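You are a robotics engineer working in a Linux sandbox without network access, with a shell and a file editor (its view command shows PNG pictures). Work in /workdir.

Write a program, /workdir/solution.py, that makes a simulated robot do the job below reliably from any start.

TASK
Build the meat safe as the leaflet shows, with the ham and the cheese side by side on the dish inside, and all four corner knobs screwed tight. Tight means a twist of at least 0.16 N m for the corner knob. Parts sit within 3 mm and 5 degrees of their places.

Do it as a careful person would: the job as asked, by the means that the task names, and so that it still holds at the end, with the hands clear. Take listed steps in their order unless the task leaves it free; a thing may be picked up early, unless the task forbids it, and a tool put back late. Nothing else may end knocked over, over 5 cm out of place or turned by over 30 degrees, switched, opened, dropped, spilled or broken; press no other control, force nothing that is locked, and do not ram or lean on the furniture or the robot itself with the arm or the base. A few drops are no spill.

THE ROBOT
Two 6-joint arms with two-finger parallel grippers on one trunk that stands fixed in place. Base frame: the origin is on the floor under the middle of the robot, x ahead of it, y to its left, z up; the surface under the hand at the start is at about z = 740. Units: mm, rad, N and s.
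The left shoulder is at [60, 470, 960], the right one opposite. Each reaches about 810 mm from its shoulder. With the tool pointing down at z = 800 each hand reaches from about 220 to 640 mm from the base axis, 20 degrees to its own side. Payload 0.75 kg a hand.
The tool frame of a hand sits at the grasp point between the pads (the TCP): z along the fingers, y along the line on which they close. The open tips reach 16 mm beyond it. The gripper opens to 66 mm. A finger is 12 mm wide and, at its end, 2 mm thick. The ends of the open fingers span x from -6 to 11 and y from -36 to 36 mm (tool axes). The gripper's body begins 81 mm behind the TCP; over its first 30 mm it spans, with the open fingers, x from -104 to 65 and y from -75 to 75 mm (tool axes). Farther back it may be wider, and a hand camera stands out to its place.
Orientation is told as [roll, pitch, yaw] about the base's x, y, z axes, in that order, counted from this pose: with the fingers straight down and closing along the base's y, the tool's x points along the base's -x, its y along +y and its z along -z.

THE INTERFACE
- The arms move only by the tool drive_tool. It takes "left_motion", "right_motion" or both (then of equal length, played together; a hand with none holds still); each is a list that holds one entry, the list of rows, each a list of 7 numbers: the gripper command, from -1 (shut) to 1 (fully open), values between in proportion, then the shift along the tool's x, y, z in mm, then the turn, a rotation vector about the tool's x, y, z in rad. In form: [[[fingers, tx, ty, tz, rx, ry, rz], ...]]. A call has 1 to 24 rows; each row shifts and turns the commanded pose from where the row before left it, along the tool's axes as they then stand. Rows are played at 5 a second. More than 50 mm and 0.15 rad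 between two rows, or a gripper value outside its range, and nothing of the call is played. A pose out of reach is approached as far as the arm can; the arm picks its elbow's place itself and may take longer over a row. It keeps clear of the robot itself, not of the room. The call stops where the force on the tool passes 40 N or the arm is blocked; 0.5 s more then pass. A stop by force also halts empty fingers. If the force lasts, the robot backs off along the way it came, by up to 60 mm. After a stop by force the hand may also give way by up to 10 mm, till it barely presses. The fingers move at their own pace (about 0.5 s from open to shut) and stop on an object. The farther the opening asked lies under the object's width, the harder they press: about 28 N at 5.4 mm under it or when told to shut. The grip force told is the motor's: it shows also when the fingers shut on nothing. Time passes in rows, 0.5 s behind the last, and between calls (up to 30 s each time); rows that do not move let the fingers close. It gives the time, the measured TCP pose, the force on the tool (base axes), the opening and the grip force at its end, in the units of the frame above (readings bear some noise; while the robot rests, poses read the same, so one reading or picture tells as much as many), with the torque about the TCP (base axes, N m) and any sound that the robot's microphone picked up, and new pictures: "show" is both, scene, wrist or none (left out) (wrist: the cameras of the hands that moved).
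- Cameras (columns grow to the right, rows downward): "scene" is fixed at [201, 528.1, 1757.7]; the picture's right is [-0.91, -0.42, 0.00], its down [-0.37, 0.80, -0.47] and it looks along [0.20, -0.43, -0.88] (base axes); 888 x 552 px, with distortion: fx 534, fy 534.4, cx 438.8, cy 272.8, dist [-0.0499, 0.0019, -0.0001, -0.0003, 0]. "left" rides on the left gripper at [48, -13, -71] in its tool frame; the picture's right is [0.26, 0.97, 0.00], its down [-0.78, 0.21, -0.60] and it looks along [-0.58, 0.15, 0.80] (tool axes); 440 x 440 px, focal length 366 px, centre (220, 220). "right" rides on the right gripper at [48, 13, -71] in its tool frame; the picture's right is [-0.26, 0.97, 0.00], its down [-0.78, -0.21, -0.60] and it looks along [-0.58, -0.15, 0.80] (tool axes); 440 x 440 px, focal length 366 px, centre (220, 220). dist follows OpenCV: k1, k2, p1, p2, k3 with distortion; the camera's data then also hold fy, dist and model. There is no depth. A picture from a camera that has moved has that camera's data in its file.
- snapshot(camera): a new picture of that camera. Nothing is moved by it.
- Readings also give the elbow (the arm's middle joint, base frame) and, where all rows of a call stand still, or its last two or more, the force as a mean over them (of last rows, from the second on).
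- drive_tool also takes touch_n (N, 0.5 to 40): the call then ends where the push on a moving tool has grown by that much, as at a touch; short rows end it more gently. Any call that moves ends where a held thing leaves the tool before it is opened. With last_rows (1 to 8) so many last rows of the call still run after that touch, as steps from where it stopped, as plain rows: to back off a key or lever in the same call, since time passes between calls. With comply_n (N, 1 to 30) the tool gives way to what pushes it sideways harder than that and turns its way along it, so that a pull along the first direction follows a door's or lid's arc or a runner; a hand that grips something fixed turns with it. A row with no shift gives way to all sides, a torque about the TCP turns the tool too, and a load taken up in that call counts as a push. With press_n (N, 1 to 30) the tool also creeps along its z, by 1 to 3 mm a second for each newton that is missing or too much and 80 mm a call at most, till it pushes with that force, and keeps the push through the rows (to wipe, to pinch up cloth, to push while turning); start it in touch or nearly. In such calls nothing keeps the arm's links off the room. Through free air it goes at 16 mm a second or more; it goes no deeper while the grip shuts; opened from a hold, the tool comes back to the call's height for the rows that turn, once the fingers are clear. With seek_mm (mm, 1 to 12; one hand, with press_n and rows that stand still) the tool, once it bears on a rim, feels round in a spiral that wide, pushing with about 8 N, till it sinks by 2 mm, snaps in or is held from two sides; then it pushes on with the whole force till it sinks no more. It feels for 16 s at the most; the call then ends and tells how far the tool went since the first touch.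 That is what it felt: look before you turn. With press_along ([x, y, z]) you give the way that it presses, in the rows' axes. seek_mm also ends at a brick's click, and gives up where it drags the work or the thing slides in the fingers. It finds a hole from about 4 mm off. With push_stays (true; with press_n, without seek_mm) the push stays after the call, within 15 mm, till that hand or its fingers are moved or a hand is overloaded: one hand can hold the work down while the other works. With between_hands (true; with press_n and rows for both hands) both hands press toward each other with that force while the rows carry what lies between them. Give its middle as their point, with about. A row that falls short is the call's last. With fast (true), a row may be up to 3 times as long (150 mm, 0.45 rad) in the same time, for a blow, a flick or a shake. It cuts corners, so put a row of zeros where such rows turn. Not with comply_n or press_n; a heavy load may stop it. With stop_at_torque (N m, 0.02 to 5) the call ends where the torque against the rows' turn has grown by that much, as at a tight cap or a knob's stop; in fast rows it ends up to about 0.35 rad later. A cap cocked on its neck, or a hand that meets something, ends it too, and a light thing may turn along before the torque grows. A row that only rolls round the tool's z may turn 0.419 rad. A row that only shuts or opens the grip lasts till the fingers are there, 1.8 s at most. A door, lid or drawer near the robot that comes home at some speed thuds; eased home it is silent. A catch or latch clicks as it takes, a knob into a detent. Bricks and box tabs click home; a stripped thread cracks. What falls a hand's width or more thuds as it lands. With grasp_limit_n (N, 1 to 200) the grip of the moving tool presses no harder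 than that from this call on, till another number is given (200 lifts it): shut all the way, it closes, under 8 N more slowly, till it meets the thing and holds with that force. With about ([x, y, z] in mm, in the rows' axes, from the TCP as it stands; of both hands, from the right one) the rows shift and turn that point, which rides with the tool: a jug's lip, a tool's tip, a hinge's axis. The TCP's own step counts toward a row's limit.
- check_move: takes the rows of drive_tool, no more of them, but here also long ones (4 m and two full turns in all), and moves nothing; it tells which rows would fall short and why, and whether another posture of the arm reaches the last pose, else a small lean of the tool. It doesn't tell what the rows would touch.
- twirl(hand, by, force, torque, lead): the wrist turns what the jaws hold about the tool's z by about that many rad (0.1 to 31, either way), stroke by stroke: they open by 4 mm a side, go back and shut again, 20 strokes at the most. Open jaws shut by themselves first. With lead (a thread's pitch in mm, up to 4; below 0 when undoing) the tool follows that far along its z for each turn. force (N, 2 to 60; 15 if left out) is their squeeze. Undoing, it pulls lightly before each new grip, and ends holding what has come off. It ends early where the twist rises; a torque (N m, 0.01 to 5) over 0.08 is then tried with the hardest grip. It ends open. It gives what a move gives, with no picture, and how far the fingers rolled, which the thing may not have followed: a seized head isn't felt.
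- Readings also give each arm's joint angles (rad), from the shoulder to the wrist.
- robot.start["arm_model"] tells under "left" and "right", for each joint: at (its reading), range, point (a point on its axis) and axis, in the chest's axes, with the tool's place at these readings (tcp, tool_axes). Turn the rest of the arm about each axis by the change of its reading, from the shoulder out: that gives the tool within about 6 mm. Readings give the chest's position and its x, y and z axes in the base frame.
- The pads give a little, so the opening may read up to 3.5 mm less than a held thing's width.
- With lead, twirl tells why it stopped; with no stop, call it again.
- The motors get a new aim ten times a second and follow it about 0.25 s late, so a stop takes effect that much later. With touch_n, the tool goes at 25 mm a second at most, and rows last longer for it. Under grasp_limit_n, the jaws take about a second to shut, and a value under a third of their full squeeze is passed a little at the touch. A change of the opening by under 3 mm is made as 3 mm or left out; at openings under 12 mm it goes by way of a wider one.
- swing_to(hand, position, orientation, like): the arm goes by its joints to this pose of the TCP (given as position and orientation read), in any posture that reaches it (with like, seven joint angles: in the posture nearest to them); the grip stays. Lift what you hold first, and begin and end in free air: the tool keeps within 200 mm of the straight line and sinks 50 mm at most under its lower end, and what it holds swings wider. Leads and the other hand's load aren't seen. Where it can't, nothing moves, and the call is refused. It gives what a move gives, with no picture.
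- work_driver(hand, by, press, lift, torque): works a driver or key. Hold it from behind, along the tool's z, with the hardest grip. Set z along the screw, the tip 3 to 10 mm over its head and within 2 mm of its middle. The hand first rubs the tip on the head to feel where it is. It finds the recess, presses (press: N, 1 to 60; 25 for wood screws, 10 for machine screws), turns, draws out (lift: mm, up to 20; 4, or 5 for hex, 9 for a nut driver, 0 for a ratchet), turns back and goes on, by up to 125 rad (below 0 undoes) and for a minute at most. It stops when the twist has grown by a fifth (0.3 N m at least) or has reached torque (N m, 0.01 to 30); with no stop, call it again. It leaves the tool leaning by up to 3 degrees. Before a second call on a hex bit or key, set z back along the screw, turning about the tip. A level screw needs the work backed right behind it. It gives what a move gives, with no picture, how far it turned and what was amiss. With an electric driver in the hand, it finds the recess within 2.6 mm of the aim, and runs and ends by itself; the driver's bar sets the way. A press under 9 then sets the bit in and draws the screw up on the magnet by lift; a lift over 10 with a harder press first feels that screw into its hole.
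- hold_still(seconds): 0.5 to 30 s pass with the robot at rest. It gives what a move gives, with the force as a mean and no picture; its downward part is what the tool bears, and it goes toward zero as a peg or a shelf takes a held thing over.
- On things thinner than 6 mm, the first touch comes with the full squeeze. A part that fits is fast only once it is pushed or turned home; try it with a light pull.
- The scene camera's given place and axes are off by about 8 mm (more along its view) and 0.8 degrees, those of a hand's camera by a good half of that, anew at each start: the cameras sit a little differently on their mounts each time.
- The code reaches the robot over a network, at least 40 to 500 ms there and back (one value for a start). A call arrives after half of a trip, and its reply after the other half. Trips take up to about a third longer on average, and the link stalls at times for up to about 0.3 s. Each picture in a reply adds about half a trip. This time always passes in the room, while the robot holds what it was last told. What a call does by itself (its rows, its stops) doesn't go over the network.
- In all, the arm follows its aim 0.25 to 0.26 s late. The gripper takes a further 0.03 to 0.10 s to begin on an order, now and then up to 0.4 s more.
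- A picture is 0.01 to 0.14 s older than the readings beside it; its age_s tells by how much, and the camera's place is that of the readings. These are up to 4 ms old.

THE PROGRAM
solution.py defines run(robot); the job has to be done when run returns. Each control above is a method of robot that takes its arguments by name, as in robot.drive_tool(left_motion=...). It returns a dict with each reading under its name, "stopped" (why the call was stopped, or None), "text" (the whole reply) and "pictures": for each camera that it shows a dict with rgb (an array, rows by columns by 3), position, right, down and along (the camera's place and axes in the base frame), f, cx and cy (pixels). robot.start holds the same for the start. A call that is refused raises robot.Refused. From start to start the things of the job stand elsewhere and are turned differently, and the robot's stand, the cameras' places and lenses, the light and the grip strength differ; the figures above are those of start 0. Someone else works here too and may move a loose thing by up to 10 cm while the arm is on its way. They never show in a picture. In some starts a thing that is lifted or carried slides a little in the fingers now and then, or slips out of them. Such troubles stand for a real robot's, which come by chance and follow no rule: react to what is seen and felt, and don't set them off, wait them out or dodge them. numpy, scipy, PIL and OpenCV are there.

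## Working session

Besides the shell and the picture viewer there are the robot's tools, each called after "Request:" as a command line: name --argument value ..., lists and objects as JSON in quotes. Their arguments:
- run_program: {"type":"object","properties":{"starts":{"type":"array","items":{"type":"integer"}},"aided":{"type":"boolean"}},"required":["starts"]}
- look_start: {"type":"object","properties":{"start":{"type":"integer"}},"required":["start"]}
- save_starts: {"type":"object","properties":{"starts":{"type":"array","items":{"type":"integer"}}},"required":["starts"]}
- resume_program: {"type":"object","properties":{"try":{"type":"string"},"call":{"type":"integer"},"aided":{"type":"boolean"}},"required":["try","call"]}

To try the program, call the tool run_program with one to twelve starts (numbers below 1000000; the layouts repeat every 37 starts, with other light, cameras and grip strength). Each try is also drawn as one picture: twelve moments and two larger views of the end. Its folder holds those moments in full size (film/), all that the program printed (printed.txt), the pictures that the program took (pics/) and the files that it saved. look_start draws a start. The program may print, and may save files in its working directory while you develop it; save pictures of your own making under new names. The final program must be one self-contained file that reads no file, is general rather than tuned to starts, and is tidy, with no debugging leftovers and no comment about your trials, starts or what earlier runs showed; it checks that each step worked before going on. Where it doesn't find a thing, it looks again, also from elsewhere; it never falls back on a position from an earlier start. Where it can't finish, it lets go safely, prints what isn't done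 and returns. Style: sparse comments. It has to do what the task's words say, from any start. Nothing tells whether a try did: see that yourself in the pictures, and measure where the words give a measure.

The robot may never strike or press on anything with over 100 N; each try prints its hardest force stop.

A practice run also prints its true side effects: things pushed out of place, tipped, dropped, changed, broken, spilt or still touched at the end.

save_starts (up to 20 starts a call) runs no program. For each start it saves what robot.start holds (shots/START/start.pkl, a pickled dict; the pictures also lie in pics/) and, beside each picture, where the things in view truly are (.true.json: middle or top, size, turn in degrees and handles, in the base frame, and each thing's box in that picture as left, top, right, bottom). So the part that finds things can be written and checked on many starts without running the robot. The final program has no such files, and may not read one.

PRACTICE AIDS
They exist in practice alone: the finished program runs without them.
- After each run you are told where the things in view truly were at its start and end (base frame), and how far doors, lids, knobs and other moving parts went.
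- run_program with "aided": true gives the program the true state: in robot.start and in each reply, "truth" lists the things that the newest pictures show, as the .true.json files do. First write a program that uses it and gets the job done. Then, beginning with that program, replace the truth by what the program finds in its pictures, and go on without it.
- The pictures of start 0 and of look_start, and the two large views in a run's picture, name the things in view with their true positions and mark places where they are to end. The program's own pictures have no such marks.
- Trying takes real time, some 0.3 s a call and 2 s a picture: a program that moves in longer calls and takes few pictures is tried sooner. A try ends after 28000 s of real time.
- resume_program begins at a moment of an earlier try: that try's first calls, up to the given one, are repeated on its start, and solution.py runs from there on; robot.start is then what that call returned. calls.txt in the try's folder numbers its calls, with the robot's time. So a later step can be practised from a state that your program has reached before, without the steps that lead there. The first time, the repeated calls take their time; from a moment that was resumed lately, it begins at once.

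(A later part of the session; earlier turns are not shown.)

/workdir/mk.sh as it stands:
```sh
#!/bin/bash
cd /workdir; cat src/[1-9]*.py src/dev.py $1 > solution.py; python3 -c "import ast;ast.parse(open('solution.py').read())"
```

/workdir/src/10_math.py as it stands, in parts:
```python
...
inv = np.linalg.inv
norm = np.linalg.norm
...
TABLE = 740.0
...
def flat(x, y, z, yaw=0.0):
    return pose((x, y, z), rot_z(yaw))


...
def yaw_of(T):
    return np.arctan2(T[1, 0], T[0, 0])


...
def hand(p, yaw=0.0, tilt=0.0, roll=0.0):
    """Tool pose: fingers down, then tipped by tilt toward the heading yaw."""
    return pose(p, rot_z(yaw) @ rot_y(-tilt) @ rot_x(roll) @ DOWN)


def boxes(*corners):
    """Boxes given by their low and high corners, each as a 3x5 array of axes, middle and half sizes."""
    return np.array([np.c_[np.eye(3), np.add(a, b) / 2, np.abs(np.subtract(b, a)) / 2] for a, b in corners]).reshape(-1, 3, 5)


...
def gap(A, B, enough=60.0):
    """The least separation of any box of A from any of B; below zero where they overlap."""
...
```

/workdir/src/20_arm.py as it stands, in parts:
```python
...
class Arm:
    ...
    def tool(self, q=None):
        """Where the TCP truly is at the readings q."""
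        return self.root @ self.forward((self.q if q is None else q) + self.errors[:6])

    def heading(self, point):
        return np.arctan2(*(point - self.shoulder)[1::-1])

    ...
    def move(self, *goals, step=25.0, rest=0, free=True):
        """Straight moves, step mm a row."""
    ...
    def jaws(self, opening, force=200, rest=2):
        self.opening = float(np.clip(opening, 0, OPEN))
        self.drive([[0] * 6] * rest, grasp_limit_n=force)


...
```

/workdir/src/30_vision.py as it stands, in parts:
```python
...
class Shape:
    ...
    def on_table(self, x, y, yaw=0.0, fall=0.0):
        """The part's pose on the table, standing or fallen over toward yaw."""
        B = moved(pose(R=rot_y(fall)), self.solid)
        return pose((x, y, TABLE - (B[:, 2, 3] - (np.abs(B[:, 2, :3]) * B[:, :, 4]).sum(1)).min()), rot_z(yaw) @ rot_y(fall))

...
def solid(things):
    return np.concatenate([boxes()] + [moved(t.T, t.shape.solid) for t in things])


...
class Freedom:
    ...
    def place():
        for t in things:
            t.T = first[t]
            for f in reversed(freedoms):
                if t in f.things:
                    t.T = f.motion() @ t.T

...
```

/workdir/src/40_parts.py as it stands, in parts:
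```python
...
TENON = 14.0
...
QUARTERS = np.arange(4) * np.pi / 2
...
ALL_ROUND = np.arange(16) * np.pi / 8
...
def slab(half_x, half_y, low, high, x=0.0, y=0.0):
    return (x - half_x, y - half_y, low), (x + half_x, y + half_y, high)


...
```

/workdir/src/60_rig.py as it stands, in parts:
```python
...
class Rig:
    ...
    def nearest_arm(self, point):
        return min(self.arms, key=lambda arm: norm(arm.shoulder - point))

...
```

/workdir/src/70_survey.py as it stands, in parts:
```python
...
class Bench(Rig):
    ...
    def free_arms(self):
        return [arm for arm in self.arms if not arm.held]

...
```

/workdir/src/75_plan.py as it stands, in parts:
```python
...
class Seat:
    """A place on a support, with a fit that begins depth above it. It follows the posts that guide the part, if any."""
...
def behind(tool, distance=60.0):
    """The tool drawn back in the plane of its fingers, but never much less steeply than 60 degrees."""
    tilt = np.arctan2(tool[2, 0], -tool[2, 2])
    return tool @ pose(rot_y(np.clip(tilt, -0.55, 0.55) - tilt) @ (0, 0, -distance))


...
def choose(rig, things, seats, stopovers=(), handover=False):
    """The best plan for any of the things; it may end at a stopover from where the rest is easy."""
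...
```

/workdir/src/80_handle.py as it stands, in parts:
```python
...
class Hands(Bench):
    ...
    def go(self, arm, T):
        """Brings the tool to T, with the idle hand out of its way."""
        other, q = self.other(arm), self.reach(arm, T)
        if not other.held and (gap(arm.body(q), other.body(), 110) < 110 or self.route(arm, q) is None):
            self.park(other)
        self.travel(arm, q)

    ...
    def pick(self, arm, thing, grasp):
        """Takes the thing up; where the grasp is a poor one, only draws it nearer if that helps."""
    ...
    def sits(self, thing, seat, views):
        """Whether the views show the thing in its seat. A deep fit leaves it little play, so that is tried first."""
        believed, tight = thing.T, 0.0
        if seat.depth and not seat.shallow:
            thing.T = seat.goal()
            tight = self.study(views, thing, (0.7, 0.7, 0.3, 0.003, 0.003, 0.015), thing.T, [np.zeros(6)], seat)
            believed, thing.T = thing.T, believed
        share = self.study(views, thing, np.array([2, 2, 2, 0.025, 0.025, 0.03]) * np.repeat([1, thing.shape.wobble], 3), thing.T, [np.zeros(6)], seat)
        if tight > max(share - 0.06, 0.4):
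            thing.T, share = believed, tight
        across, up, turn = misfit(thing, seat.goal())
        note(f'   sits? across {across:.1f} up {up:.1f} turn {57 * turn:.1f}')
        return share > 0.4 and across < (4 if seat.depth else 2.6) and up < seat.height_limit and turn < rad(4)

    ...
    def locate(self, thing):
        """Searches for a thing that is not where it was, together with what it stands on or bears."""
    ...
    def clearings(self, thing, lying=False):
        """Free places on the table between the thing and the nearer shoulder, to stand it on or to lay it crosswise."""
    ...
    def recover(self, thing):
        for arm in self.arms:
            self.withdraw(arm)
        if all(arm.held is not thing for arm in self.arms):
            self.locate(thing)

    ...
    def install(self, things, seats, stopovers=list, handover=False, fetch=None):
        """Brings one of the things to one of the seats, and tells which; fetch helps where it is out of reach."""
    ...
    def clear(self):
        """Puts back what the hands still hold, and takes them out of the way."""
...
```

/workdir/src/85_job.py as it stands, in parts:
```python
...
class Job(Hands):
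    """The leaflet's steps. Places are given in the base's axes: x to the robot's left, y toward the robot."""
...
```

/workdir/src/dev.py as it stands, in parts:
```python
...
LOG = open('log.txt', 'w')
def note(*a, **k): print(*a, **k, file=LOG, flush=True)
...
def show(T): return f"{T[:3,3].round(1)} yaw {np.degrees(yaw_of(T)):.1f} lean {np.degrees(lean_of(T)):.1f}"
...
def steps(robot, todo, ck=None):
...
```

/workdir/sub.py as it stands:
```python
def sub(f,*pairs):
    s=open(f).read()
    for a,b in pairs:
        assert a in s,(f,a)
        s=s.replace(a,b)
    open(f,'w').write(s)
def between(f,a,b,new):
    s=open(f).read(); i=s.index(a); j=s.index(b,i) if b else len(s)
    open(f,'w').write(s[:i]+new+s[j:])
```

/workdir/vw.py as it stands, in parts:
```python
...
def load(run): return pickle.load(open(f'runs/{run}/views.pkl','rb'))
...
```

```bash
cd /workdir; cat > ed1.py <<'EOF'
from sub import *
sub('src/80_handle.py', ('''        return share > 0.4 and across < (4 if seat.depth else 2.6) and up''', '''        play = 4 if seat.depth else 2.3 if len(self.free_arms()) == 2 else 1.9
        return share > 0.4 and across < play and up'''))
EOF
python3 ed1.py; cat > exp20.py <<'EOF'

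def free_spot(self, arm, thing):
    others = solid(t for t in self.world if t is not thing)
    best = None
    for x in range(330, 620, 20):
        for y in range(-520, 560, 20):
            p = np.array([x, y, 760.])
            if not 330 < norm((p - arm.shoulder)[:2]) < 500 or x < self.base.T[0, 3] + 10 or y < self.base.T[1, 3] - 540 or y > self.base.T[1, 3] + 480: continue
            g = gap(boxes(slab(5, 5, 745, 790, x, y)), np.concatenate([others, self.keep_out]), 200)
            if best is None or g > best[0]: best = g, p
    note('SPOT', best)
    return best[1]
def drop(self, thing, height, tip):
    home = Seat(thing.on, inv(thing.on.T) @ thing.T if thing.on else thing.T.copy(), TENON * bool(thing.on))
    arm = self.nearest_arm(thing.T[:3, 3])
    p = free_spot(self, arm, thing)
    plan = choose(self, [thing], [home])
    arm = plan.arm
    self.pick(arm, thing, plan.grasp)
    if not arm.held: self.pick(arm, thing, choose(self, [thing], [home]).grasp)
    T = hand((p[0], p[1], TABLE + height), arm.heading(p), tip)
    self.go(arm, T)
    arm.jaws(66, rest=6)
    arm.held = None
    thing.T = thing.shape.on_table(*thing.T[:2, 3], yaw_of(thing.T))
    arm.move(behind(arm.tool(), 40), step=10)
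    self.recover(thing)
    seats = [Seat(home.support, home.place @ flat(0, 0, 0, a), home.depth) for a in QUARTERS]
    self.install([thing], seats)
def flip(self):
    knob = min(self.knobs, key=lambda k: abs(norm((k.T[:3, 3] - self.right.shoulder)[:2]) - 430))
    home = [Seat(None, knob.T @ flat(0, 0, 0, a)) for a in ALL_ROUND]
    self.install([knob], self.clearings(knob, lying=True))
    note('LYING', show(knob.T))
    self.install([knob], [Seat(None, knob.shape.on_table(*s.place[:2, 3], yaw_of(s.place), np.pi)) for s in self.clearings(knob)])
    note('FLIPPED', show(knob.T))
    knob.T = knob.shape.on_table(*knob.T[:2, 3])
    self.locate(knob)
    self.install([knob], home)
def trial(self, name):
    note('=====', name)
    try:
        if name == 'flip': flip(self)
        if name == 'knob': drop(self, min(self.knobs, key=lambda k: -k.T[0, 3]), 90, self.rng.uniform(0.3, 0.9))
        if name == 'cheese': drop(self, self.cheese, 70, 1.1)
        if name == 'post': drop(self, self.posts[0], 160, 0.3)
        print(name, 'ok')
    except Failed as e:
        print(name, 'FAILED', e); note('FAILED', e); traceback.print_exc(file=LOG); self.clear()
Job.trial = trial
def run(robot):
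    k = int(robot.start['left_position'][0] * 10) % 2
    steps(robot, [('survey',)] + ([('trial', 'flip'), ('trial', 'cheese')] if k else [('trial', 'knob'), ('trial', 'post')]))
EOF
./mk.sh exp20.py; python3 - <<'EOF'
import pickle
print([(s,int(pickle.load(open(f'/workdir/shots/{s}/start.pkl','rb'))['left_position'][0]*10)%2) for s in range(37)])
EOF
```

```text
[(0, 1), (1, 0), (2, 1), (3, 0), (4, 0), (5, 1), (6, 1), (7, 1), (8, 0), (9, 0), (10, 0), (11, 0), (12, 1), (13, 1), (14, 1), (15, 0), (16, 1), (17, 1), (18, 0), (19, 1), (20, 0), (21, 1), (22, 1), (23, 0), (24, 0), (25, 0), (26, 0), (27, 1), (28, 1), (29, 1), (30, 0), (31, 0), (32, 1), (33, 0), (34, 0), (35, 0), (36, 1)]
```

Request:
run_program --starts '[5,6,12,14,19,22,1,3,8,10,20,25]'

```text
start 5: the program ran to its end; ended at 666 s after 239 calls; force stops 0; side effects: safe knob3 on the floor; picture: runs/046_start5/film.png
truly, at the start (base frame, mm): safe base middle [369.0, -42.0, 754.0], turned -98.0 degrees; larder dish middle [583.0, -42.0, 749.0], turned -63.0 degrees; piece of ham middle [564.0, -197.0, 759.0], turned 24.0 degrees; small cheese middle [590.0, -325.0, 758.0], turned -105.0 degrees; corner post middle [376.0, 132.0, 829.0], turned -86.0 degrees; corner post middle [436.0, 136.0, 829.0], turned -176.0 degrees; corner post middle [495.0, 140.0, 829.0], turned -86.0 degrees; corner post middle [555.0, 145.0, 829.0], turned 4.0 degrees; long mesh panel middle [445.0, 365.0, 810.0], turned -32.0 degrees; short mesh panel middle [419.0, 325.0, 810.0], turned -32.0 degrees; long mesh panel middle [393.0, 284.0, 810.0], turned -32.0 degrees; short mesh panel middle [367.0, 244.0, 810.0], turned -32.0 degrees; top frame middle [388.0, -317.0, 746.0], turned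 -92.0 degrees; mesh lid middle [647.0, -460.0, 759.0], turned 11.0 degrees; corner knob middle [331.0, -488.0, 750.0], turned 168.0 degrees; corner knob middle [392.0, -485.0, 750.0], turned 79.0 degrees
truly, at the end (base frame, mm): safe base middle [369.0, -42.0, 754.0], turned -98.0 degrees; larder dish middle [583.0, -42.0, 749.0], turned -63.0 degrees; piece of ham middle [564.0, -197.0, 759.0], turned 24.0 degrees; small cheese middle [591.0, -324.0, 758.0], turned -105.0 degrees; corner post middle [376.0, 132.0, 829.0], turned -86.0 degrees; corner post middle [436.0, 136.0, 829.0], turned -176.0 degrees; corner post middle [495.0, 140.0, 829.0], turned -86.0 degrees; corner post middle [555.0, 145.0, 829.0], turned 4.0 degrees; long mesh panel middle [445.0, 365.0, 810.0], turned -32.0 degrees; short mesh panel middle [419.0, 325.0, 810.0], turned -32.0 degrees; long mesh panel middle [393.0, 284.0, 810.0], turned -32.0 degrees; short mesh panel middle [367.0, 244.0, 810.0], turned -32.0 degrees; top frame middle [388.0, -317.0, 746.0], turned -92.0 degrees; mesh lid middle [647.0, -460.0, 759.0], turned 11.0 degrees; corner knob middle [331.0, -488.0, 750.0], turned 168.0 degrees; corner knob middle [392.0, -485.0, 750.0], turned 79.0 degrees
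flip FAILED the knob is not to be seen
cheese FAILED the right arm cannot reach [ 390. -340.  810.]
DONE calls 239

start 6: the program ran to its end; ended at 522 s after 269 calls; force stops 0; side effects: none; picture: runs/046_start6/film.png
truly, at the start (base frame, mm): safe base middle [367.0, 94.0, 754.0], turned -87.0 degrees; larder dish middle [578.0, 151.0, 749.0], turned 96.0 degrees; piece of ham middle [579.0, 6.0, 759.0], turned -33.0 degrees; small cheese middle [556.0, -148.0, 758.0], turned -176.0 degrees; corner post middle [441.0, 283.0, 829.0], turned -90.0 degrees; corner post middle [501.0, 283.0, 829.0], turned -180.0 degrees; corner post middle [561.0, 283.0, 829.0], turned -90.0 degrees; corner post middle [621.0, 284.0, 829.0], turned 0.0 degrees; long mesh panel middle [468.0, 521.0, 810.0], turned 21.0 degrees; short mesh panel middle [485.0, 476.0, 810.0], turned 21.0 degrees; long mesh panel middle [502.0, 431.0, 810.0], turned 21.0 degrees; short mesh panel middle [519.0, 386.0, 810.0], turned 21.0 degrees; top frame middle [380.0, -164.0, 746.0], turned -87.0 degrees; mesh lid middle [692.0, -301.0, 759.0], turned -4.0 degrees; corner knob middle [377.0, -332.0, 750.0], turned 107.0 degrees; corner knob middle [334.0, -398.0, 750.0], turned 18.0 degrees
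truly, at the end (base frame, mm): safe base middle [367.0, 94.0, 754.0], turned -87.0 degrees; larder dish middle [578.0, 151.0, 749.0], turned 96.0 degrees; piece of ham middle [579.0, 6.0, 759.0], turned -33.0 degrees; small cheese middle [557.0, -147.0, 758.0], turned -176.0 degrees; corner post middle [441.0, 283.0, 829.0], turned -90.0 degrees; corner post middle [501.0, 283.0, 829.0], turned -180.0 degrees; corner post middle [561.0, 283.0, 829.0], turned -90.0 degrees; corner post middle [621.0, 284.0, 829.0], turned 0.0 degrees; long mesh panel middle [468.0, 521.0, 810.0], turned 21.0 degrees; short mesh panel middle [485.0, 476.0, 810.0], turned 21.0 degrees; long mesh panel middle [502.0, 431.0, 810.0], turned 21.0 degrees; short mesh panel middle [519.0, 386.0, 810.0], turned 21.0 degrees; top frame middle [380.0, -164.0, 746.0], turned -87.0 degrees; mesh lid middle [692.0, -301.0, 759.0], turned -4.0 degrees; corner knob middle [377.0, -332.0, 750.0], turned 107.0 degrees; corner knob middle [334.0, -398.0, 750.0], turned 18.0 degrees
flip FAILED the knob is out of reach
cheese FAILED the right arm cannot reach [ 490. -440.  810.]
DONE calls 269

start 12: the program ran to its end; ended at 484 s after 220 calls; force stops 0; side effects: none; picture: runs/046_start12/film.png
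truly, at the start (base frame, mm): safe base middle [416.0, -1.0, 754.0], turned 97.0 degrees; larder dish middle [630.0, -28.0, 749.0], turned -2.0 degrees; piece of ham middle [651.0, -204.0, 759.0], turned -54.0 degrees; small cheese middle [596.0, -305.0, 758.0], turned -172.0 degrees; corner post middle [378.0, 168.0, 829.0], turned -86.0 degrees; corner post middle [438.0, 172.0, 829.0], turned -176.0 degrees; corner post middle [498.0, 177.0, 829.0], turned -86.0 degrees; corner post middle [558.0, 181.0, 829.0], turned 4.0 degrees; long mesh panel middle [516.0, 400.0, 810.0], turned -18.0 degrees; short mesh panel middle [501.0, 354.0, 810.0], turned -18.0 degrees; long mesh panel middle [485.0, 308.0, 810.0], turned -18.0 degrees; short mesh panel middle [470.0, 263.0, 810.0], turned -18.0 degrees; top frame middle [452.0, -264.0, 746.0], turned -92.0 degrees; mesh lid middle [706.0, -478.0, 759.0], turned 161.0 degrees; corner knob middle [402.0, -415.0, 750.0], turned -65.0 degrees; corner knob middle [418.0, -535.0, 750.0], turned 22.0 degrees
truly, at the end (base frame, mm): safe base middle [416.0, -1.0, 754.0], turned 97.0 degrees; larder dish middle [630.0, -28.0, 749.0], turned -2.0 degrees; piece of ham middle [651.0, -204.0, 759.0], turned -54.0 degrees; small cheese middle [597.0, -305.0, 758.0], turned -171.0 degrees; corner post middle [378.0, 168.0, 829.0], turned -86.0 degrees; corner post middle [438.0, 172.0, 829.0], turned -176.0 degrees; corner post middle [498.0, 177.0, 829.0], turned -86.0 degrees; corner post middle [558.0, 181.0, 829.0], turned 4.0 degrees; long mesh panel middle [516.0, 400.0, 810.0], turned -18.0 degrees; short mesh panel middle [501.0, 354.0, 810.0], turned -18.0 degrees; long mesh panel middle [485.0, 308.0, 810.0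], turned -18.0 degrees; short mesh panel middle [470.0, 263.0, 810.0], turned -18.0 degrees; top frame middle [452.0, -264.0, 746.0], turned -92.0 degrees; mesh lid middle [706.0, -478.0, 759.0], turned 161.0 degrees; corner knob middle [402.0, -415.0, 750.0], turned -65.0 degrees; corner knob middle [418.0, -535.0, 750.0], turned 22.0 degrees
flip FAILED the knob is out of reach
cheese FAILED the right arm cannot reach [ 510. -480.  810.]
DONE calls 220

start 14: the program ran to its end; ended at 534 s after 285 calls; force stops 0; side effects: none; picture: runs/046_start14/film.png
truly, at the start (base frame, mm): safe base middle [393.0, -45.0, 754.0], turned -97.0 degrees; larder dish middle [603.0, 5.0, 749.0], turned -86.0 degrees; piece of ham middle [597.0, -216.0, 759.0], turned -48.0 degrees; small cheese middle [617.0, -333.0, 758.0], turned 157.0 degrees; corner post middle [299.0, 152.0, 829.0], turned -93.0 degrees; corner post middle [359.0, 149.0, 829.0], turned 177.0 degrees; corner post middle [419.0, 146.0, 829.0], turned -93.0 degrees; corner post middle [479.0, 143.0, 829.0], turned -3.0 degrees; long mesh panel middle [356.0, 390.0, 810.0], turned 36.0 degrees; short mesh panel middle [384.0, 351.0, 810.0], turned 36.0 degrees; long mesh panel middle [412.0, 312.0, 810.0], turned 36.0 degrees; short mesh panel middle [440.0, 273.0, 810.0], turned 36.0 degrees; top frame middle [408.0, -315.0, 746.0], turned -91.0 degrees; mesh lid middle [690.0, -505.0, 759.0], turned 88.0 degrees; corner knob middle [377.0, -468.0, 750.0], turned 168.0 degrees; corner knob middle [333.0, -514.0, 750.0], turned -116.0 degrees
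truly, at the end (base frame, mm): safe base middle [393.0, -45.0, 754.0], turned -97.0 degrees; larder dish middle [603.0, 5.0, 749.0], turned -86.0 degrees; piece of ham middle [597.0, -216.0, 759.0], turned -48.0 degrees; small cheese middle [615.0, -333.0, 758.0], turned 157.0 degrees; corner post middle [299.0, 152.0, 829.0], turned -93.0 degrees; corner post middle [359.0, 149.0, 829.0], turned 177.0 degrees; corner post middle [419.0, 146.0, 829.0], turned -93.0 degrees; corner post middle [479.0, 143.0, 829.0], turned -3.0 degrees; long mesh panel middle [356.0, 390.0, 810.0], turned 36.0 degrees; short mesh panel middle [384.0, 351.0, 810.0], turned 36.0 degrees; long mesh panel middle [412.0, 312.0, 810.0], turned 36.0 degrees; short mesh panel middle [440.0, 273.0, 810.0], turned 36.0 degrees; top frame middle [408.0, -315.0, 746.0], turned -91.0 degrees; mesh lid middle [690.0, -505.0, 759.0], turned 88.0 degrees; corner knob middle [377.0, -468.0, 750.0], turned 168.0 degrees; corner knob middle [333.0, -514.0, 750.0], turned -116.0 degrees
flip FAILED the knob is out of reach
cheese FAILED the right arm cannot reach [ 470. -520.  810.]
DONE calls 285

start 19: the program ran to its end; ended at 616 s after 270 calls; force stops 0; side effects: safe knob1 on the floor; picture: runs/046_start19/film.png
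truly, at the start (base frame, mm): safe base middle [442.0, 7.0, 754.0], turned -89.0 degrees; larder dish middle [644.0, 55.0, 749.0], turned 87.0 degrees; piece of ham middle [637.0, -127.0, 759.0], turned 105.0 degrees; small cheese middle [633.0, -266.0, 758.0], turned 51.0 degrees; corner post middle [347.0, 197.0, 829.0], turned -86.0 degrees; corner post middle [407.0, 201.0, 829.0], turned -176.0 degrees; corner post middle [466.0, 206.0, 829.0], turned -86.0 degrees; corner post middle [526.0, 210.0, 829.0], turned 4.0 degrees; long mesh panel middle [438.0, 429.0, 810.0], turned 28.0 degrees; short mesh panel middle [460.0, 387.0, 810.0], turned 28.0 degrees; long mesh panel middle [483.0, 345.0, 810.0], turned 28.0 degrees; short mesh panel middle [506.0, 302.0, 810.0], turned 28.0 degrees; top frame middle [424.0, -257.0, 746.0], turned -87.0 degrees; mesh lid middle [680.0, -469.0, 759.0], turned 170.0 degrees; corner knob middle [458.0, -446.0, 750.0], turned 52.0 degrees; corner knob middle [506.0, -514.0, 750.0], turned 25.0 degrees
truly, at the end (base frame, mm): safe base middle [442.0, 7.0, 754.0], turned -89.0 degrees; larder dish middle [644.0, 55.0, 749.0], turned 87.0 degrees; piece of ham middle [637.0, -127.0, 759.0], turned 105.0 degrees; small cheese middle [632.0, -264.0, 758.0], turned 53.0 degrees; corner post middle [347.0, 197.0, 829.0], turned -86.0 degrees; corner post middle [407.0, 201.0, 829.0], turned -176.0 degrees; corner post middle [466.0, 206.0, 829.0], turned -86.0 degrees; corner post middle [526.0, 210.0, 829.0], turned 4.0 degrees; long mesh panel middle [438.0, 429.0, 810.0], turned 28.0 degrees; short mesh panel middle [460.0, 387.0, 810.0], turned 28.0 degrees; long mesh panel middle [483.0, 345.0, 810.0], turned 28.0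 degrees; short mesh panel middle [506.0, 302.0, 810.0], turned 28.0 degrees; top frame middle [424.0, -257.0, 746.0], turned -87.0 degrees; mesh lid middle [680.0, -469.0, 759.0], turned 170.0 degrees; corner knob middle [458.0, -446.0, 750.0], turned 52.0 degrees; corner knob middle [409.0, -464.0, 750.0], turned -87.0 degrees
flip FAILED the knob is out of reach
cheese FAILED the right arm cannot reach [ 530. -460.  810.]
DONE calls 270

start 22: the program ran to its end; ended at 462 s after 209 calls; force stops 0; side effects: none; picture: runs/046_start22/film.png
truly, at the start (base frame, mm): safe base middle [376.0, 104.0, 754.0], turned -93.0 degrees; larder dish middle [554.0, 130.0, 749.0], turned -92.0 degrees; piece of ham middle [568.0, -63.0, 759.0], turned -93.0 degrees; small cheese middle [546.0, -204.0, 758.0], turned 2.0 degrees; corner post middle [415.0, 292.0, 829.0], turned -90.0 degrees; corner post middle [475.0, 293.0, 829.0], turned -180.0 degrees; corner post middle [535.0, 293.0, 829.0], turned -90.0 degrees; corner post middle [595.0, 293.0, 829.0], turned 0.0 degrees; long mesh panel middle [484.0, 542.0, 810.0], turned -4.0 degrees; short mesh panel middle [480.0, 494.0, 810.0], turned -4.0 degrees; long mesh panel middle [477.0, 446.0, 810.0], turned -4.0 degrees; short mesh panel middle [474.0, 398.0, 810.0], turned -4.0 degrees; top frame middle [391.0, -168.0, 746.0], turned -93.0 degrees; mesh lid middle [643.0, -363.0, 759.0], turned 81.0 degrees; corner knob middle [382.0, -337.0, 750.0], turned 169.0 degrees; corner knob middle [330.0, -494.0, 750.0], turned -124.0 degrees
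truly, at the end (base frame, mm): safe base middle [376.0, 104.0, 754.0], turned -93.0 degrees; larder dish middle [554.0, 130.0, 749.0], turned -92.0 degrees; piece of ham middle [568.0, -63.0, 759.0], turned -93.0 degrees; small cheese middle [545.0, -204.0, 758.0], turned 3.0 degrees; corner post middle [415.0, 292.0, 829.0], turned -90.0 degrees; corner post middle [475.0, 293.0, 829.0], turned -180.0 degrees; corner post middle [535.0, 293.0, 829.0], turned -90.0 degrees; corner post middle [595.0, 293.0, 829.0], turned 0.0 degrees; long mesh panel middle [484.0, 542.0, 810.0], turned -4.0 degrees; short mesh panel middle [480.0, 494.0, 810.0], turned -4.0 degrees; long mesh panel middle [477.0, 446.0, 810.0], turned -4.0 degrees; short mesh panel middle [474.0, 398.0, 810.0], turned -4.0 degrees; top frame middle [391.0, -168.0, 746.0], turned -93.0 degrees; mesh lid middle [643.0, -363.0, 759.0], turned 81.0 degrees; corner knob middle [382.0, -337.0, 750.0], turned 169.0 degrees; corner knob middle [330.0, -494.0, 750.0], turned -124.0 degrees
flip FAILED the knob is out of reach
cheese FAILED the right arm cannot reach [ 390. -420.  810.]
DONE calls 209

start 1: the program ran to its end; ended at 666 s after 187 calls; force stops 0; side effects: none; picture: runs/046_start1/film.png
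truly, at the start (base frame, mm): safe base middle [359.0, 56.0, 754.0], turned -96.0 degrees; larder dish middle [540.0, 82.0, 749.0], turned 90.0 degrees; piece of ham middle [550.0, -94.0, 759.0], turned -93.0 degrees; small cheese middle [472.0, -170.0, 758.0], turned 94.0 degrees; corner post middle [314.0, 225.0, 829.0], turned -81.0 degrees; corner post middle [373.0, 234.0, 829.0], turned -171.0 degrees; corner post middle [433.0, 243.0, 829.0], turned -81.0 degrees; corner post middle [492.0, 252.0, 829.0], turned 9.0 degrees; long mesh panel middle [415.0, 492.0, 810.0], turned -4.0 degrees; short mesh panel middle [412.0, 444.0, 810.0], turned -4.0 degrees; long mesh panel middle [408.0, 397.0, 810.0], turned -4.0 degrees; short mesh panel middle [404.0, 349.0, 810.0], turned -4.0 degrees; top frame middle [333.0, -214.0, 746.0], turned -90.0 degrees; mesh lid middle [631.0, -332.0, 759.0], turned -166.0 degrees; corner knob middle [311.0, -368.0, 750.0], turned 49.0 degrees; corner knob middle [324.0, -532.0, 750.0], turned -65.0 degrees
truly, at the end (base frame, mm): safe base middle [359.0, 56.0, 754.0], turned -96.0 degrees; larder dish middle [540.0, 82.0, 749.0], turned 90.0 degrees; piece of ham middle [550.0, -94.0, 759.0], turned -93.0 degrees; small cheese middle [472.0, -170.0, 758.0], turned 94.0 degrees; corner post middle [526.0, 396.0, 762.0], turned -31.0 degrees; corner post middle [372.0, 235.0, 829.0], turned -172.0 degrees; corner post middle [431.0, 244.0, 829.0], turned -82.0 degrees; corner post middle [491.0, 252.0, 829.0], turned 8.0 degrees; long mesh panel middle [415.0, 492.0, 810.0], turned -4.0 degrees; short mesh panel middle [409.0, 448.0, 810.0], turned -4.0 degrees; long mesh panel middle [401.0, 397.0, 810.0], turned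 -5.0 degrees; short mesh panel middle [404.0, 349.0, 810.0], turned -4.0 degrees; top frame middle [333.0, -214.0, 746.0], turned -90.0 degrees; mesh lid middle [631.0, -332.0, 759.0], turned -166.0 degrees; corner knob middle [311.0, -368.0, 750.0], turned 49.0 degrees; corner knob middle [324.0, -532.0, 750.0], turned -65.0 degrees
knob FAILED the right arm cannot reach [ 470. -480.  830.]
post FAILED the post is not to be seen
DONE calls 187

start 3: the program ran to its end; ended at 400 s after 168 calls; force stops 0; side effects: none; picture: runs/046_start3/film.png
truly, at the start (base frame, mm): safe base middle [387.0, -38.0, 754.0], turned -83.0 degrees; larder dish middle [588.0, 7.0, 749.0], turned 178.0 degrees; piece of ham middle [637.0, -157.0, 759.0], turned -33.0 degrees; small cheese middle [565.0, -270.0, 758.0], turned -116.0 degrees; corner post middle [321.0, 134.0, 829.0], turned -91.0 degrees; corner post middle [381.0, 133.0, 829.0], turned 179.0 degrees; corner post middle [441.0, 131.0, 829.0], turned -91.0 degrees; corner post middle [501.0, 130.0, 829.0], turned -1.0 degrees; long mesh panel middle [454.0, 355.0, 810.0], turned -8.0 degrees; short mesh panel middle [447.0, 307.0, 810.0], turned -8.0 degrees; long mesh panel middle [440.0, 260.0, 810.0], turned -8.0 degrees; short mesh panel middle [434.0, 212.0, 810.0], turned -8.0 degrees; top frame middle [385.0, -313.0, 746.0], turned -94.0 degrees; mesh lid middle [683.0, -458.0, 759.0], turned 93.0 degrees; corner knob middle [402.0, -479.0, 750.0], turned 9.0 degrees; corner knob middle [368.0, -555.0, 750.0], turned 100.0 degrees
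truly, at the end (base frame, mm): safe base middle [387.0, -38.0, 754.0], turned -83.0 degrees; larder dish middle [588.0, 7.0, 749.0], turned 178.0 degrees; piece of ham middle [637.0, -157.0, 759.0], turned -33.0 degrees; small cheese middle [565.0, -270.0, 758.0], turned -116.0 degrees; corner post middle [468.0, 404.0, 753.0], turned -51.0 degrees; corner post middle [381.0, 134.0, 829.0], turned 179.0 degrees; corner post middle [441.0, 132.0, 829.0], turned -92.0 degrees; corner post middle [501.0, 130.0, 829.0], turned -2.0 degrees; long mesh panel middle [454.0, 355.0, 810.0], turned -8.0 degrees; short mesh panel middle [447.0, 307.0, 810.0], turned -8.0 degrees; long mesh panel middle [440.0, 260.0, 810.0], turned -8.0 degrees; short mesh panel middle [434.0, 212.0, 810.0], turned -8.0 degrees; top frame middle [385.0, -313.0, 746.0], turned -94.0 degrees; mesh lid middle [683.0, -458.0, 759.0], turned 93.0 degrees; corner knob middle [402.0, -479.0, 750.0], turned 9.0 degrees; corner knob middle [368.0, -555.0, 750.0], turned 100.0 degrees
knob FAILED the right arm cannot reach [ 550. -440.  830.]
post FAILED the post is out of reach
DONE calls 168

start 8: the program ran to its end; ended at 736 s after 193 calls; force stops 0; side effects: none; picture: runs/046_start8/film.png
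truly, at the start (base frame, mm): safe base middle [374.0, -49.0, 754.0], turned -89.0 degrees; larder dish middle [613.0, 12.0, 749.0], turned -63.0 degrees; piece of ham middle [564.0, -136.0, 759.0], turned 0.0 degrees; small cheese middle [602.0, -243.0, 758.0], turned 138.0 degrees; corner post middle [350.0, 175.0, 829.0], turned -95.0 degrees; corner post middle [409.0, 170.0, 829.0], turned 175.0 degrees; corner post middle [469.0, 165.0, 829.0], turned -95.0 degrees; corner post middle [529.0, 160.0, 829.0], turned -5.0 degrees; long mesh panel middle [432.0, 399.0, 810.0], turned -5.0 degrees; short mesh panel middle [427.0, 351.0, 810.0], turned -5.0 degrees; long mesh panel middle [423.0, 303.0, 810.0], turned -5.0 degrees; short mesh panel middle [419.0, 255.0, 810.0], turned -5.0 degrees; top frame middle [369.0, -309.0, 746.0], turned -95.0 degrees; mesh lid middle [652.0, -415.0, 759.0], turned -178.0 degrees; corner knob middle [371.0, -534.0, 750.0], turned -105.0 degrees; corner knob middle [327.0, -574.0, 750.0], turned -95.0 degrees
truly, at the end (base frame, mm): safe base middle [374.0, -49.0, 754.0], turned -89.0 degrees; larder dish middle [613.0, 12.0, 749.0], turned -63.0 degrees; piece of ham middle [564.0, -136.0, 759.0], turned 0.0 degrees; small cheese middle [602.0, -243.0, 758.0], turned 138.0 degrees; corner post middle [350.0, 175.0, 829.0], turned -95.0 degrees; corner post middle [409.0, 170.0, 829.0], turned 175.0 degrees; corner post middle [469.0, 165.0, 829.0], turned -95.0 degrees; corner post middle [512.0, 342.0, 814.0], turned 177.0 degrees; long mesh panel middle [432.0, 399.0, 810.0], turned -5.0 degrees; short mesh panel middle [413.0, 355.0, 810.0], turned -5.0 degrees; long mesh panel middle [423.0, 303.0, 810.0],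 turned -5.0 degrees; short mesh panel middle [419.0, 255.0, 810.0], turned -5.0 degrees; top frame middle [369.0, -309.0, 746.0], turned -95.0 degrees; mesh lid middle [652.0, -415.0, 759.0], turned -178.0 degrees; corner knob middle [371.0, -534.0, 750.0], turned -105.0 degrees; corner knob middle [327.0, -574.0, 750.0], turned -95.0 degrees
knob FAILED the right arm cannot reach [ 490. -520.  830.]
post FAILED the post is not to be seen
DONE calls 193

start 10: the program ran to its end; ended at 412 s after 166 calls; force stops 0; side effects: none; picture: runs/046_start10/film.png
truly, at the start (base frame, mm): safe base middle [391.0, -47.0, 754.0], turned -89.0 degrees; larder dish middle [605.0, -37.0, 749.0], turned -16.0 degrees; piece of ham middle [580.0, -153.0, 759.0], turned 94.0 degrees; small cheese middle [601.0, -324.0, 758.0], turned 83.0 degrees; corner post middle [364.0, 122.0, 829.0], turned -74.0 degrees; corner post middle [422.0, 139.0, 829.0], turned -164.0 degrees; corner post middle [479.0, 156.0, 829.0], turned -74.0 degrees; corner post middle [537.0, 172.0, 829.0], turned 16.0 degrees; long mesh panel middle [370.0, 390.0, 810.0], turned -3.0 degrees; short mesh panel middle [367.0, 342.0, 810.0], turned -3.0 degrees; long mesh panel middle [365.0, 294.0, 810.0], turned -3.0 degrees; short mesh panel middle [363.0, 246.0, 810.0], turned -3.0 degrees; top frame middle [417.0, -297.0, 746.0], turned -92.0 degrees; mesh lid middle [732.0, -503.0, 759.0], turned 103.0 degrees; corner knob middle [412.0, -525.0, 750.0], turned 84.0 degrees; corner knob middle [310.0, -631.0, 750.0], turned -74.0 degrees
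truly, at the end (base frame, mm): safe base middle [391.0, -47.0, 754.0], turned -89.0 degrees; larder dish middle [605.0, -37.0, 749.0], turned -16.0 degrees; piece of ham middle [580.0, -153.0, 759.0], turned 94.0 degrees; small cheese middle [601.0, -324.0, 758.0], turned 83.0 degrees; corner post middle [513.0, 437.0, 753.0], turned 87.0 degrees; corner post middle [421.0, 139.0, 829.0], turned -164.0 degrees; corner post middle [537.0, 172.0, 829.0], turned 16.0 degrees; long mesh panel middle [331.0, 392.0, 810.0], turned -3.0 degrees; short mesh panel middle [367.0, 342.0, 810.0], turned -3.0 degrees; long mesh panel middle [365.0, 294.0, 810.0], turned -3.0 degrees; short mesh panel middle [363.0, 246.0, 810.0], turned -3.0 degrees; top frame middle [417.0, -297.0, 746.0], turned -92.0 degrees; mesh lid middle [732.0, -503.0, 759.0], turned 103.0 degrees; corner knob middle [412.0, -525.0, 750.0], turned 84.0 degrees; corner knob middle [310.0, -631.0, 750.0], turned -74.0 degrees; corner knob middle [579.0, -445.0, 750.0], turned -15.0 degrees
knob FAILED the right arm cannot reach [ 550. -520.  830.]
post FAILED the post is out of reach
DONE calls 166

start 20: the program ran to its end; ended at 1112 s after 608 calls; force stops 15, the hardest at 55 N; side effects: none; picture: runs/046_start20/film.png
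truly, at the start (base frame, mm): safe base middle [380.0, -35.0, 754.0], turned -87.0 degrees; larder dish middle [574.0, -19.0, 749.0], turned -69.0 degrees; piece of ham middle [573.0, -176.0, 759.0], turned 140.0 degrees; small cheese middle [700.0, -233.0, 758.0], turned -109.0 degrees; corner post middle [385.0, 137.0, 829.0], turned -93.0 degrees; corner post middle [445.0, 134.0, 829.0], turned 177.0 degrees; corner post middle [505.0, 131.0, 829.0], turned -93.0 degrees; corner post middle [565.0, 128.0, 829.0], turned -3.0 degrees; long mesh panel middle [381.0, 373.0, 810.0], turned 38.0 degrees; short mesh panel middle [410.0, 335.0, 810.0], turned 38.0 degrees; long mesh panel middle [439.0, 297.0, 810.0], turned 38.0 degrees; short mesh panel middle [468.0, 259.0, 810.0], turned 38.0 degrees; top frame middle [374.0, -307.0, 746.0], turned -97.0 degrees; mesh lid middle [722.0, -423.0, 759.0], turned 85.0 degrees; corner knob middle [528.0, -345.0, 750.0], turned -87.0 degrees; corner knob middle [444.0, -565.0, 750.0], turned -15.0 degrees
truly, at the end (base frame, mm): safe base middle [380.0, -35.0, 754.0], turned -87.0 degrees; larder dish middle [574.0, -19.0, 749.0], turned -69.0 degrees; piece of ham middle [573.0, -176.0, 759.0], turned 140.0 degrees; small cheese middle [700.0, -233.0, 758.0], turned -109.0 degrees; corner post middle [530.0, 354.0, 753.0], turned 47.0 degrees; corner post middle [569.0, 433.0, 829.0], turned -179.0 degrees; corner post middle [629.0, 435.0, 829.0], turned -90.0 degrees; corner post middle [689.0, 435.0, 829.0], turned 1.0 degrees; long mesh panel middle [379.0, 372.0, 810.0], turned 38.0 degrees; short mesh panel middle [409.0, 335.0, 810.0], turned 38.0 degrees; long mesh panel middle [437.0, 296.0, 810.0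], turned 38.0 degrees; short mesh panel middle [469.0, 259.0, 810.0], turned 38.0 degrees; top frame middle [374.0, -307.0, 746.0], turned -97.0 degrees; mesh lid middle [722.0, -423.0, 759.0], turned 85.0 degrees; corner knob middle [528.0, -345.0, 750.0], turned -87.0 degrees; corner knob middle [444.0, -565.0, 750.0], turned -15.0 degrees
knob FAILED the right arm cannot reach [ 550. -460.  830.]
post FAILED the post rack is not to be seen
DONE calls 608

start 25: the program ran to its end; ended at 415 s after 165 calls; force stops 0; side effects: none; picture: runs/046_start25/film.png
truly, at the start (base frame, mm): safe base middle [378.0, -47.0, 754.0], turned -88.0 degrees; larder dish middle [552.0, 8.0, 749.0], turned -91.0 degrees; piece of ham middle [574.0, -129.0, 759.0], turned -38.0 degrees; small cheese middle [650.0, -275.0, 758.0], turned -21.0 degrees; corner post middle [331.0, 140.0, 829.0], turned -95.0 degrees; corner post middle [391.0, 135.0, 829.0], turned 175.0 degrees; corner post middle [451.0, 130.0, 829.0], turned -95.0 degrees; corner post middle [510.0, 125.0, 829.0], turned -5.0 degrees; long mesh panel middle [369.0, 355.0, 810.0], turned 22.0 degrees; short mesh panel middle [387.0, 311.0, 810.0], turned 22.0 degrees; long mesh panel middle [405.0, 266.0, 810.0], turned 22.0 degrees; short mesh panel middle [424.0, 222.0, 810.0], turned 22.0 degrees; top frame middle [377.0, -331.0, 746.0], turned -89.0 degrees; mesh lid middle [638.0, -431.0, 759.0], turned 67.0 degrees; corner knob middle [366.0, -523.0, 750.0], turned -100.0 degrees; corner knob middle [442.0, -604.0, 750.0], turned -115.0 degrees
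truly, at the end (base frame, mm): safe base middle [378.0, -47.0, 754.0], turned -88.0 degrees; larder dish middle [552.0, 8.0, 749.0], turned -91.0 degrees; piece of ham middle [574.0, -129.0, 759.0], turned -38.0 degrees; small cheese middle [650.0, -275.0, 758.0], turned -21.0 degrees; corner post middle [331.0, 140.0, 829.0], turned -94.0 degrees; corner post middle [391.0, 136.0, 829.0], turned 176.0 degrees; corner post middle [451.0, 131.0, 829.0], turned -95.0 degrees; corner post middle [507.0, 423.0, 753.0], turned -114.0 degrees; long mesh panel middle [369.0, 355.0, 810.0], turned 22.0 degrees; short mesh panel middle [387.0, 311.0, 810.0], turned 22.0 degrees; long mesh panel middle [405.0, 266.0, 810.0], turned 22.0 degrees; short mesh panel middle [424.0, 222.0, 810.0], turned 22.0 degrees; top frame middle [377.0, -331.0, 746.0], turned -89.0 degrees; mesh lid middle [638.0, -431.0, 759.0], turned 67.0 degrees; corner knob middle [366.0, -523.0, 750.0], turned -100.0 degrees; corner knob middle [442.0, -604.0, 750.0], turned -115.0 degrees
knob FAILED the right arm cannot reach [ 530. -300.  830.]
post FAILED the post is out of reach
DONE calls 165
```

```bash
cd /workdir; for s in 5 6 12 14 19 22; do echo "== $s"; sed -n '/===== flip/,/===== cheese/p' runs/046_start$s/log.txt | grep -E "PLAN|TROUBLE|STOP|sits|located|fallen|LYING|FLIPPED|FAILED|shut|try" | cut -c1-170 | sed 's/   */ /g' | head -32; done
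```

```text
== 5
PLAN knob right 4.4 tilt 46 [-0. -5.02 20.38] to [ 452.6 -703.3 752.2] yaw -9.1 lean 90.0 call 89
 shut 23.6 miss [ 0.89 0.65 1.83 -0.12 -0.37 0.16]
 try 0 9:+1.4(3.2) 6:+0.5(1.4) 5:-0.1(0.4) 0:+0.5(2.3) [-3.5 0.8 1.5]
 sits? across 2.3 up 0.6 turn 0.2
 try 1 9:+0.6(0.7) 6:-0.9(0.4) 5:-0.0(0.6) 0:+1.7(2.0) -2:+1.3(1.5) [0.6 0.2 2.4]
 sits? across 1.6 up -0.7 turn 0.1
 sits? across 1.6 up -0.7 turn 0.1
PLAN knob right 5.1 tilt 54 [-0. -7.32 17.24] to [ 403.2 -524.7 752.2] yaw 170.9 lean 90.0 call 129
 refind knob [52] share 0.12 of 48 TROUBLE the knob is not where it was
 fallen [0.38 0.29]
 fallen [0.29 0.2 ]
 fallen [0.39 0.22]
 fallen [0.36 0.34]
 fallen [0.4 0.38]
 fallen [0.71 0.53]
 fallen [0.19 0.15]
 located knob [ 408. -882.6 740. ] yaw -20.1 lean 0.0
PLAN knob right 4.4 tilt 46 [-4.64 -1.92 20.38] to [ 410.4 -561.8 752.2] yaw 170.9 lean 90.0 call 156
 refind knob [64] share 0.00 of 48 TROUBLE the knob is not where it was
 fallen [0.4 0.35]
 fallen [0.34 0.34]
 fallen [0.28 0.25]
 fallen [0.23 0.3 ]
 fallen [0.23 0.23]
 fallen [0.51 0.39]
 fallen [0.39 0.32]
 fallen [0.39 0.32]
 fallen [0.46 0.53]
 fallen [0.59 0.44]
FAILED the knob is not to be seen
 views = self.find([thing], spot, 130, turns, step, 340, matcher=match_fallen)
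 views = self.find([thing], spot, 330, turns, step, 430, matcher=match_fallen)
== 6
PLAN knob right 4.4 tilt 46 [-0. -5.02 20.38] to [ 540.3 -328.6 752.2] yaw -157.3 lean 90.0 call 91
 refind knob [38] share 0.10 of 48 TROUBLE the knob is not where it was
 fallen [1. 0.71]
 fallen [0.98 0.5 ]
 located knob [ 468.2 -358.8 739.9] yaw -7.0 lean 0.0
PLAN knob right 4.4 tilt 46 [ 1.92 -4.64 20.38] to [ 462.4 -378.8 752.2] yaw -157.3 lean 90.0 call 103
 shut 23.9 miss [ 0.59 -0.65 -0.07 0.19 0.11 -0.12]
 try 0 9:-0.2(1.3) 6:+0.0(0.6) 5:-0.9(0.9) 4:-0.8(0.7) 0:+0.4(0.2) [-3.1 0.8 1.9]
 sits? across 0.2 up -0.2 turn 0.1
 sits? across 2.3 up -0.1 turn 0.1
PLAN knob right 5.0 tilt 54 [ 2.8 -6.76 17.24] to [ 487.6 -329.9 752.2] yaw -157.3 lean 90.0 call 138
 shut 23.7 miss [ 0.24 -0.04 0.76 0.04 0.03 0.07]
 try 0 9:+0.8(0.3) 6:+1.1(1.0) 5:-0.1(1.2) 4:+0.8(0.4) 0:-0.1(0.7) [-4.5 -0.8 1.3]
 sits? across 0.7 up -0.3 turn 0.1
 sits? across 1.9 up -0.2 turn 0.1
LYING [ 485.8 -330.6 751.9] yaw -157.3 lean 90.1
PLAN knob right 14.5 tilt 46 [ 1.92 -4.64 20.38] to [ 434.8 -310. 740. ] yaw 0.0 lean 0.0 call 171
 shut 24.1 miss [-0.49 0.64 0.82 -0.02 -0.26 0.02]
 try 0 9:+0.3(0.6) 6:-0.7(1.0) 5:-0.2(0.4) 0:+0.9(0.6) -2:+2.2(1.3) [-5.3 -1.2 5.2]
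 sits? across 1.6 up 0.5 turn 0.3
 sits? across 4.1 up 0.2 turn 0.3
FAILED the knob is out of reach
== 12
PLAN knob right 4.5 tilt 51 [-0. -5.48 19.85] to [ 414.3 -466.4 752.2] yaw -173.7 lean 90.0 call 94
 shut 24.1 miss [ 0.26 0.67 1.82 -0.14 -0.27 -0. ]
 try 0 9:+0.5(0.7) 6:+0.0(0.2) 5:+0.9(0.2) 0:+0.1(0.7) [-3.5 -0.2 4.1]
 sits? across 0.2 up 0.2 turn 0.1
 sits? across 1.8 up -0.0 turn 0.1
LYING [ 412.5 -465.8 752.2] yaw -173.7 lean 90.0
PLAN knob right 4.4 tilt 46 [-0. -5.02 20.38] to [ 436.4 -634.1 740. ] yaw -45.0 lean 0.0 call 127
 shut 23.4 miss [ 0.49 0.21 0.88 0.01 0.19 -0.28]
 try 0 9:+0.4(1.4) 6:+0.7(0.7) 5:+0.1(0.6) 0:+0.5(0.4) [-1.4 2.5 2.5]
 sits? across 0.2 up 0.5 turn 0.2
 sits? across 0.7 up -0.3 turn 0.2
FAILED the knob is out of reach
== 14
PLAN knob right 5.0 tilt 46 [-1.92 -4.64 20.38] to [ 540.8 -404.3 752.2] yaw -172.2 lean 90.0 call 98
 shut 23.8 miss [-0.68 -2.2 -0.15 0.31 0.04 -0.5 ]
 try 0 9:+1.9(1.7) 6:+1.1(2.4) 5:-0.5(1.1) 4:+0.1(1.2) 4:+0.3(0.6) 0:+1.4(1.0) -2:+1.5(1.0) [-3. 0.8 2.5]
 sits? across 0.8 up -0.5 turn 0.2
 sits? across 3.6 up -0.6 turn 0.2
PLAN knob right 5.0 tilt 54 [-2.8 -6.76 17.24] to [ 504. -445.1 752.2] yaw -172.2 lean 90.0 call 134
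 shut 23.5 miss [-0.53 -0.89 -0.16 -0.18 0.04 0.28]
 try 0 9:+0.5(0.9) 6:+0.5(0.6) 5:+0.4(1.1) 4:-0.6(0.4) 0:-0.8(1.8) [-2.4 -0.4 2.8]
 sits? across 1.9 up -0.9 turn 0.1
 sits? across 2.4 up -0.5 turn 0.1
PLAN knob right 5.1 tilt 54 [-2.8 -6.76 17.24] to [ 504. -445.1 752.2] yaw -172.2 lean 90.0 call 167
 shut 23.5 miss [ 0.25 -0.02 0.11 0.01 0.12 0.01]
 try 0 9:+0.6(0.4) 6:+0.1(0.5) 5:+0.5(0.8) 0:-0.2(0.4) [-2.7 0.5 1. ]
 sits? across 0.7 up -0.4 turn 0.1
 sits? across 1.1 up -0.7 turn 0.1
LYING [ 504.7 -444.3 751.5] yaw -172.2 lean 90.0
PLAN knob right 14.5 tilt 46 [-1.92 -4.64 20.38] to [ 536.3 -611.3 740. ] yaw -135.0 lean 0.0 call 199
 shut 23.8 miss [ 0.21 0.6 -0.14 -0.12 -0.09 -0.24]
 try 0 9:+2.7(2.9) 6:+1.7(2.7) 5:+0.9(0.9) 4:-0.5(0.2) 0:+0.4(1.0) [-3.1 -0.2 2.7]
 sits? across 1.9 up 0.2 turn 0.3
 try 1 9:+2.0(0.7) 6:+0.6(0.3) 5:+0.3(0.3) 0:+0.8(1.0) [-3.3 1.7 1.5]
 sits? across 1.7 up 1.0 turn 0.2
 sits? across 1.5 up -1.5 turn 0.2
FAILED the knob is out of reach
== 19
PLAN knob right 4.4 tilt 46 [ 1.92 4.64 20.38] to [ 448.5 -509.6 752.2] yaw -5.8 lean 90.0 call 93
 shut 23.8 miss [ 0.44 0.12 1.53 -0.08 -0.04 -0.03]
 try 0 9:+1.1(0.8) 6:+0.4(0.2) 5:+0.3(0.2) 0:+0.8(0.9) [-2.8 2.4 1.1]
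 sits? across 0.6 up -0.5 turn 0.1
 sits? across 4.9 up -1.2 turn 0.1
PLAN knob right 5.1 tilt 54 [ 2.8 6.76 17.24] to [ 503.2 -515.1 752.2] yaw -5.8 lean 90.0 call 125
 shut 23.5 miss [ 0.34 -0.43 0.24 -0.13 0.06 0.17]
 try 0 9:-0.2(0.8) 6:-0.4(0.7) 5:+0.5(1.1) 4:+0.2(0.9) 0:+0.2(1.6) [-1.4 -0.3 1.5]
 sits? across 1.3 up 0.2 turn 0.2
 sits? across 1.7 up -1.0 turn 0.2
LYING [ 504.5 -515.4 751.1] yaw -5.8 lean 89.8
PLAN knob right 25.7 tilt 134 [2.18 5.26 1.38] to [ 509.2 -685.4 761. ] yaw -45.0 lean 180.0 call 158
 shut 23.2 miss [-0.21 -0.03 -1.23 -0.12 -0.21 0.08]
 try 0 9:+0.4(1.4) 6:-0.2(1.3) 5:+0.6(1.1) 4:-0.1(0.5) 0:-1.5(1.0) [ 0.9 -0.4 0.3]
 sits? across 0.5 up -0.9 turn 0.4
 sits? across 0.5 up -0.9 turn 0.4
PLAN knob right 15.9 tilt 134 [-5.26 -2.18 1.38] to [ 507.5 -625.4 761. ] yaw 90.0 lean 180.0 call 188
 refind knob [72] share 0.08 of 48 TROUBLE the knob is not where it was
 fallen [0.38 0.29]
 fallen [0.31 0.44]
 fallen [0.31 0.42]
 fallen [0.34 0.44]
 fallen [0.31 0.42]
 fallen [0.69 0.43]
 fallen [0.28 0.27]
 located knob [ 395.1 -851.9 740. ] yaw -62.5 lean 0.0
FAILED the knob is out of reach
== 22
PLAN knob right 4.4 tilt 46 [ 1.92 -4.64 20.38] to [ 471.7 -359.8 752.2] yaw -165.0 lean 90.0 call 93
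 shut 23.6 miss [ 0.55 1.08 1.94 -0.24 -0.03 0.15]
 try 0 9:+1.1(1.5) 6:+0.2(0.4) 5:-0.0(0.7) 0:+0.3(0.5) [-1.7 0.1 0.3]
 sits? across 0.2 up -0.1 turn 0.2
 sits? across 1.4 up -0.3 turn 0.2
LYING [ 472.9 -359.1 751.8] yaw -164.9 lean 90.0
PLAN knob right 14.5 tilt 46 [ 1.92 -4.64 20.38] to [ 472.9 -359.1 740. ] yaw 0.0 lean 0.0 call 127
 shut 23.8 miss [ 0.53 0.73 0.4 -0.18 0.14 0.02]
 try 0 9:+0.4(0.4) 6:-0.4(0.5) 5:-0.2(1.1) 4:-0.4(0.2) 0:+1.3(2.1) -2:+1.8(0.7) [-3.2 -0.1 3.8]
 sits? across 0.8 up -0.3 turn 0.3
 sits? across 1.0 up -0.3 turn 0.3
FAILED the knob is out of reach
```

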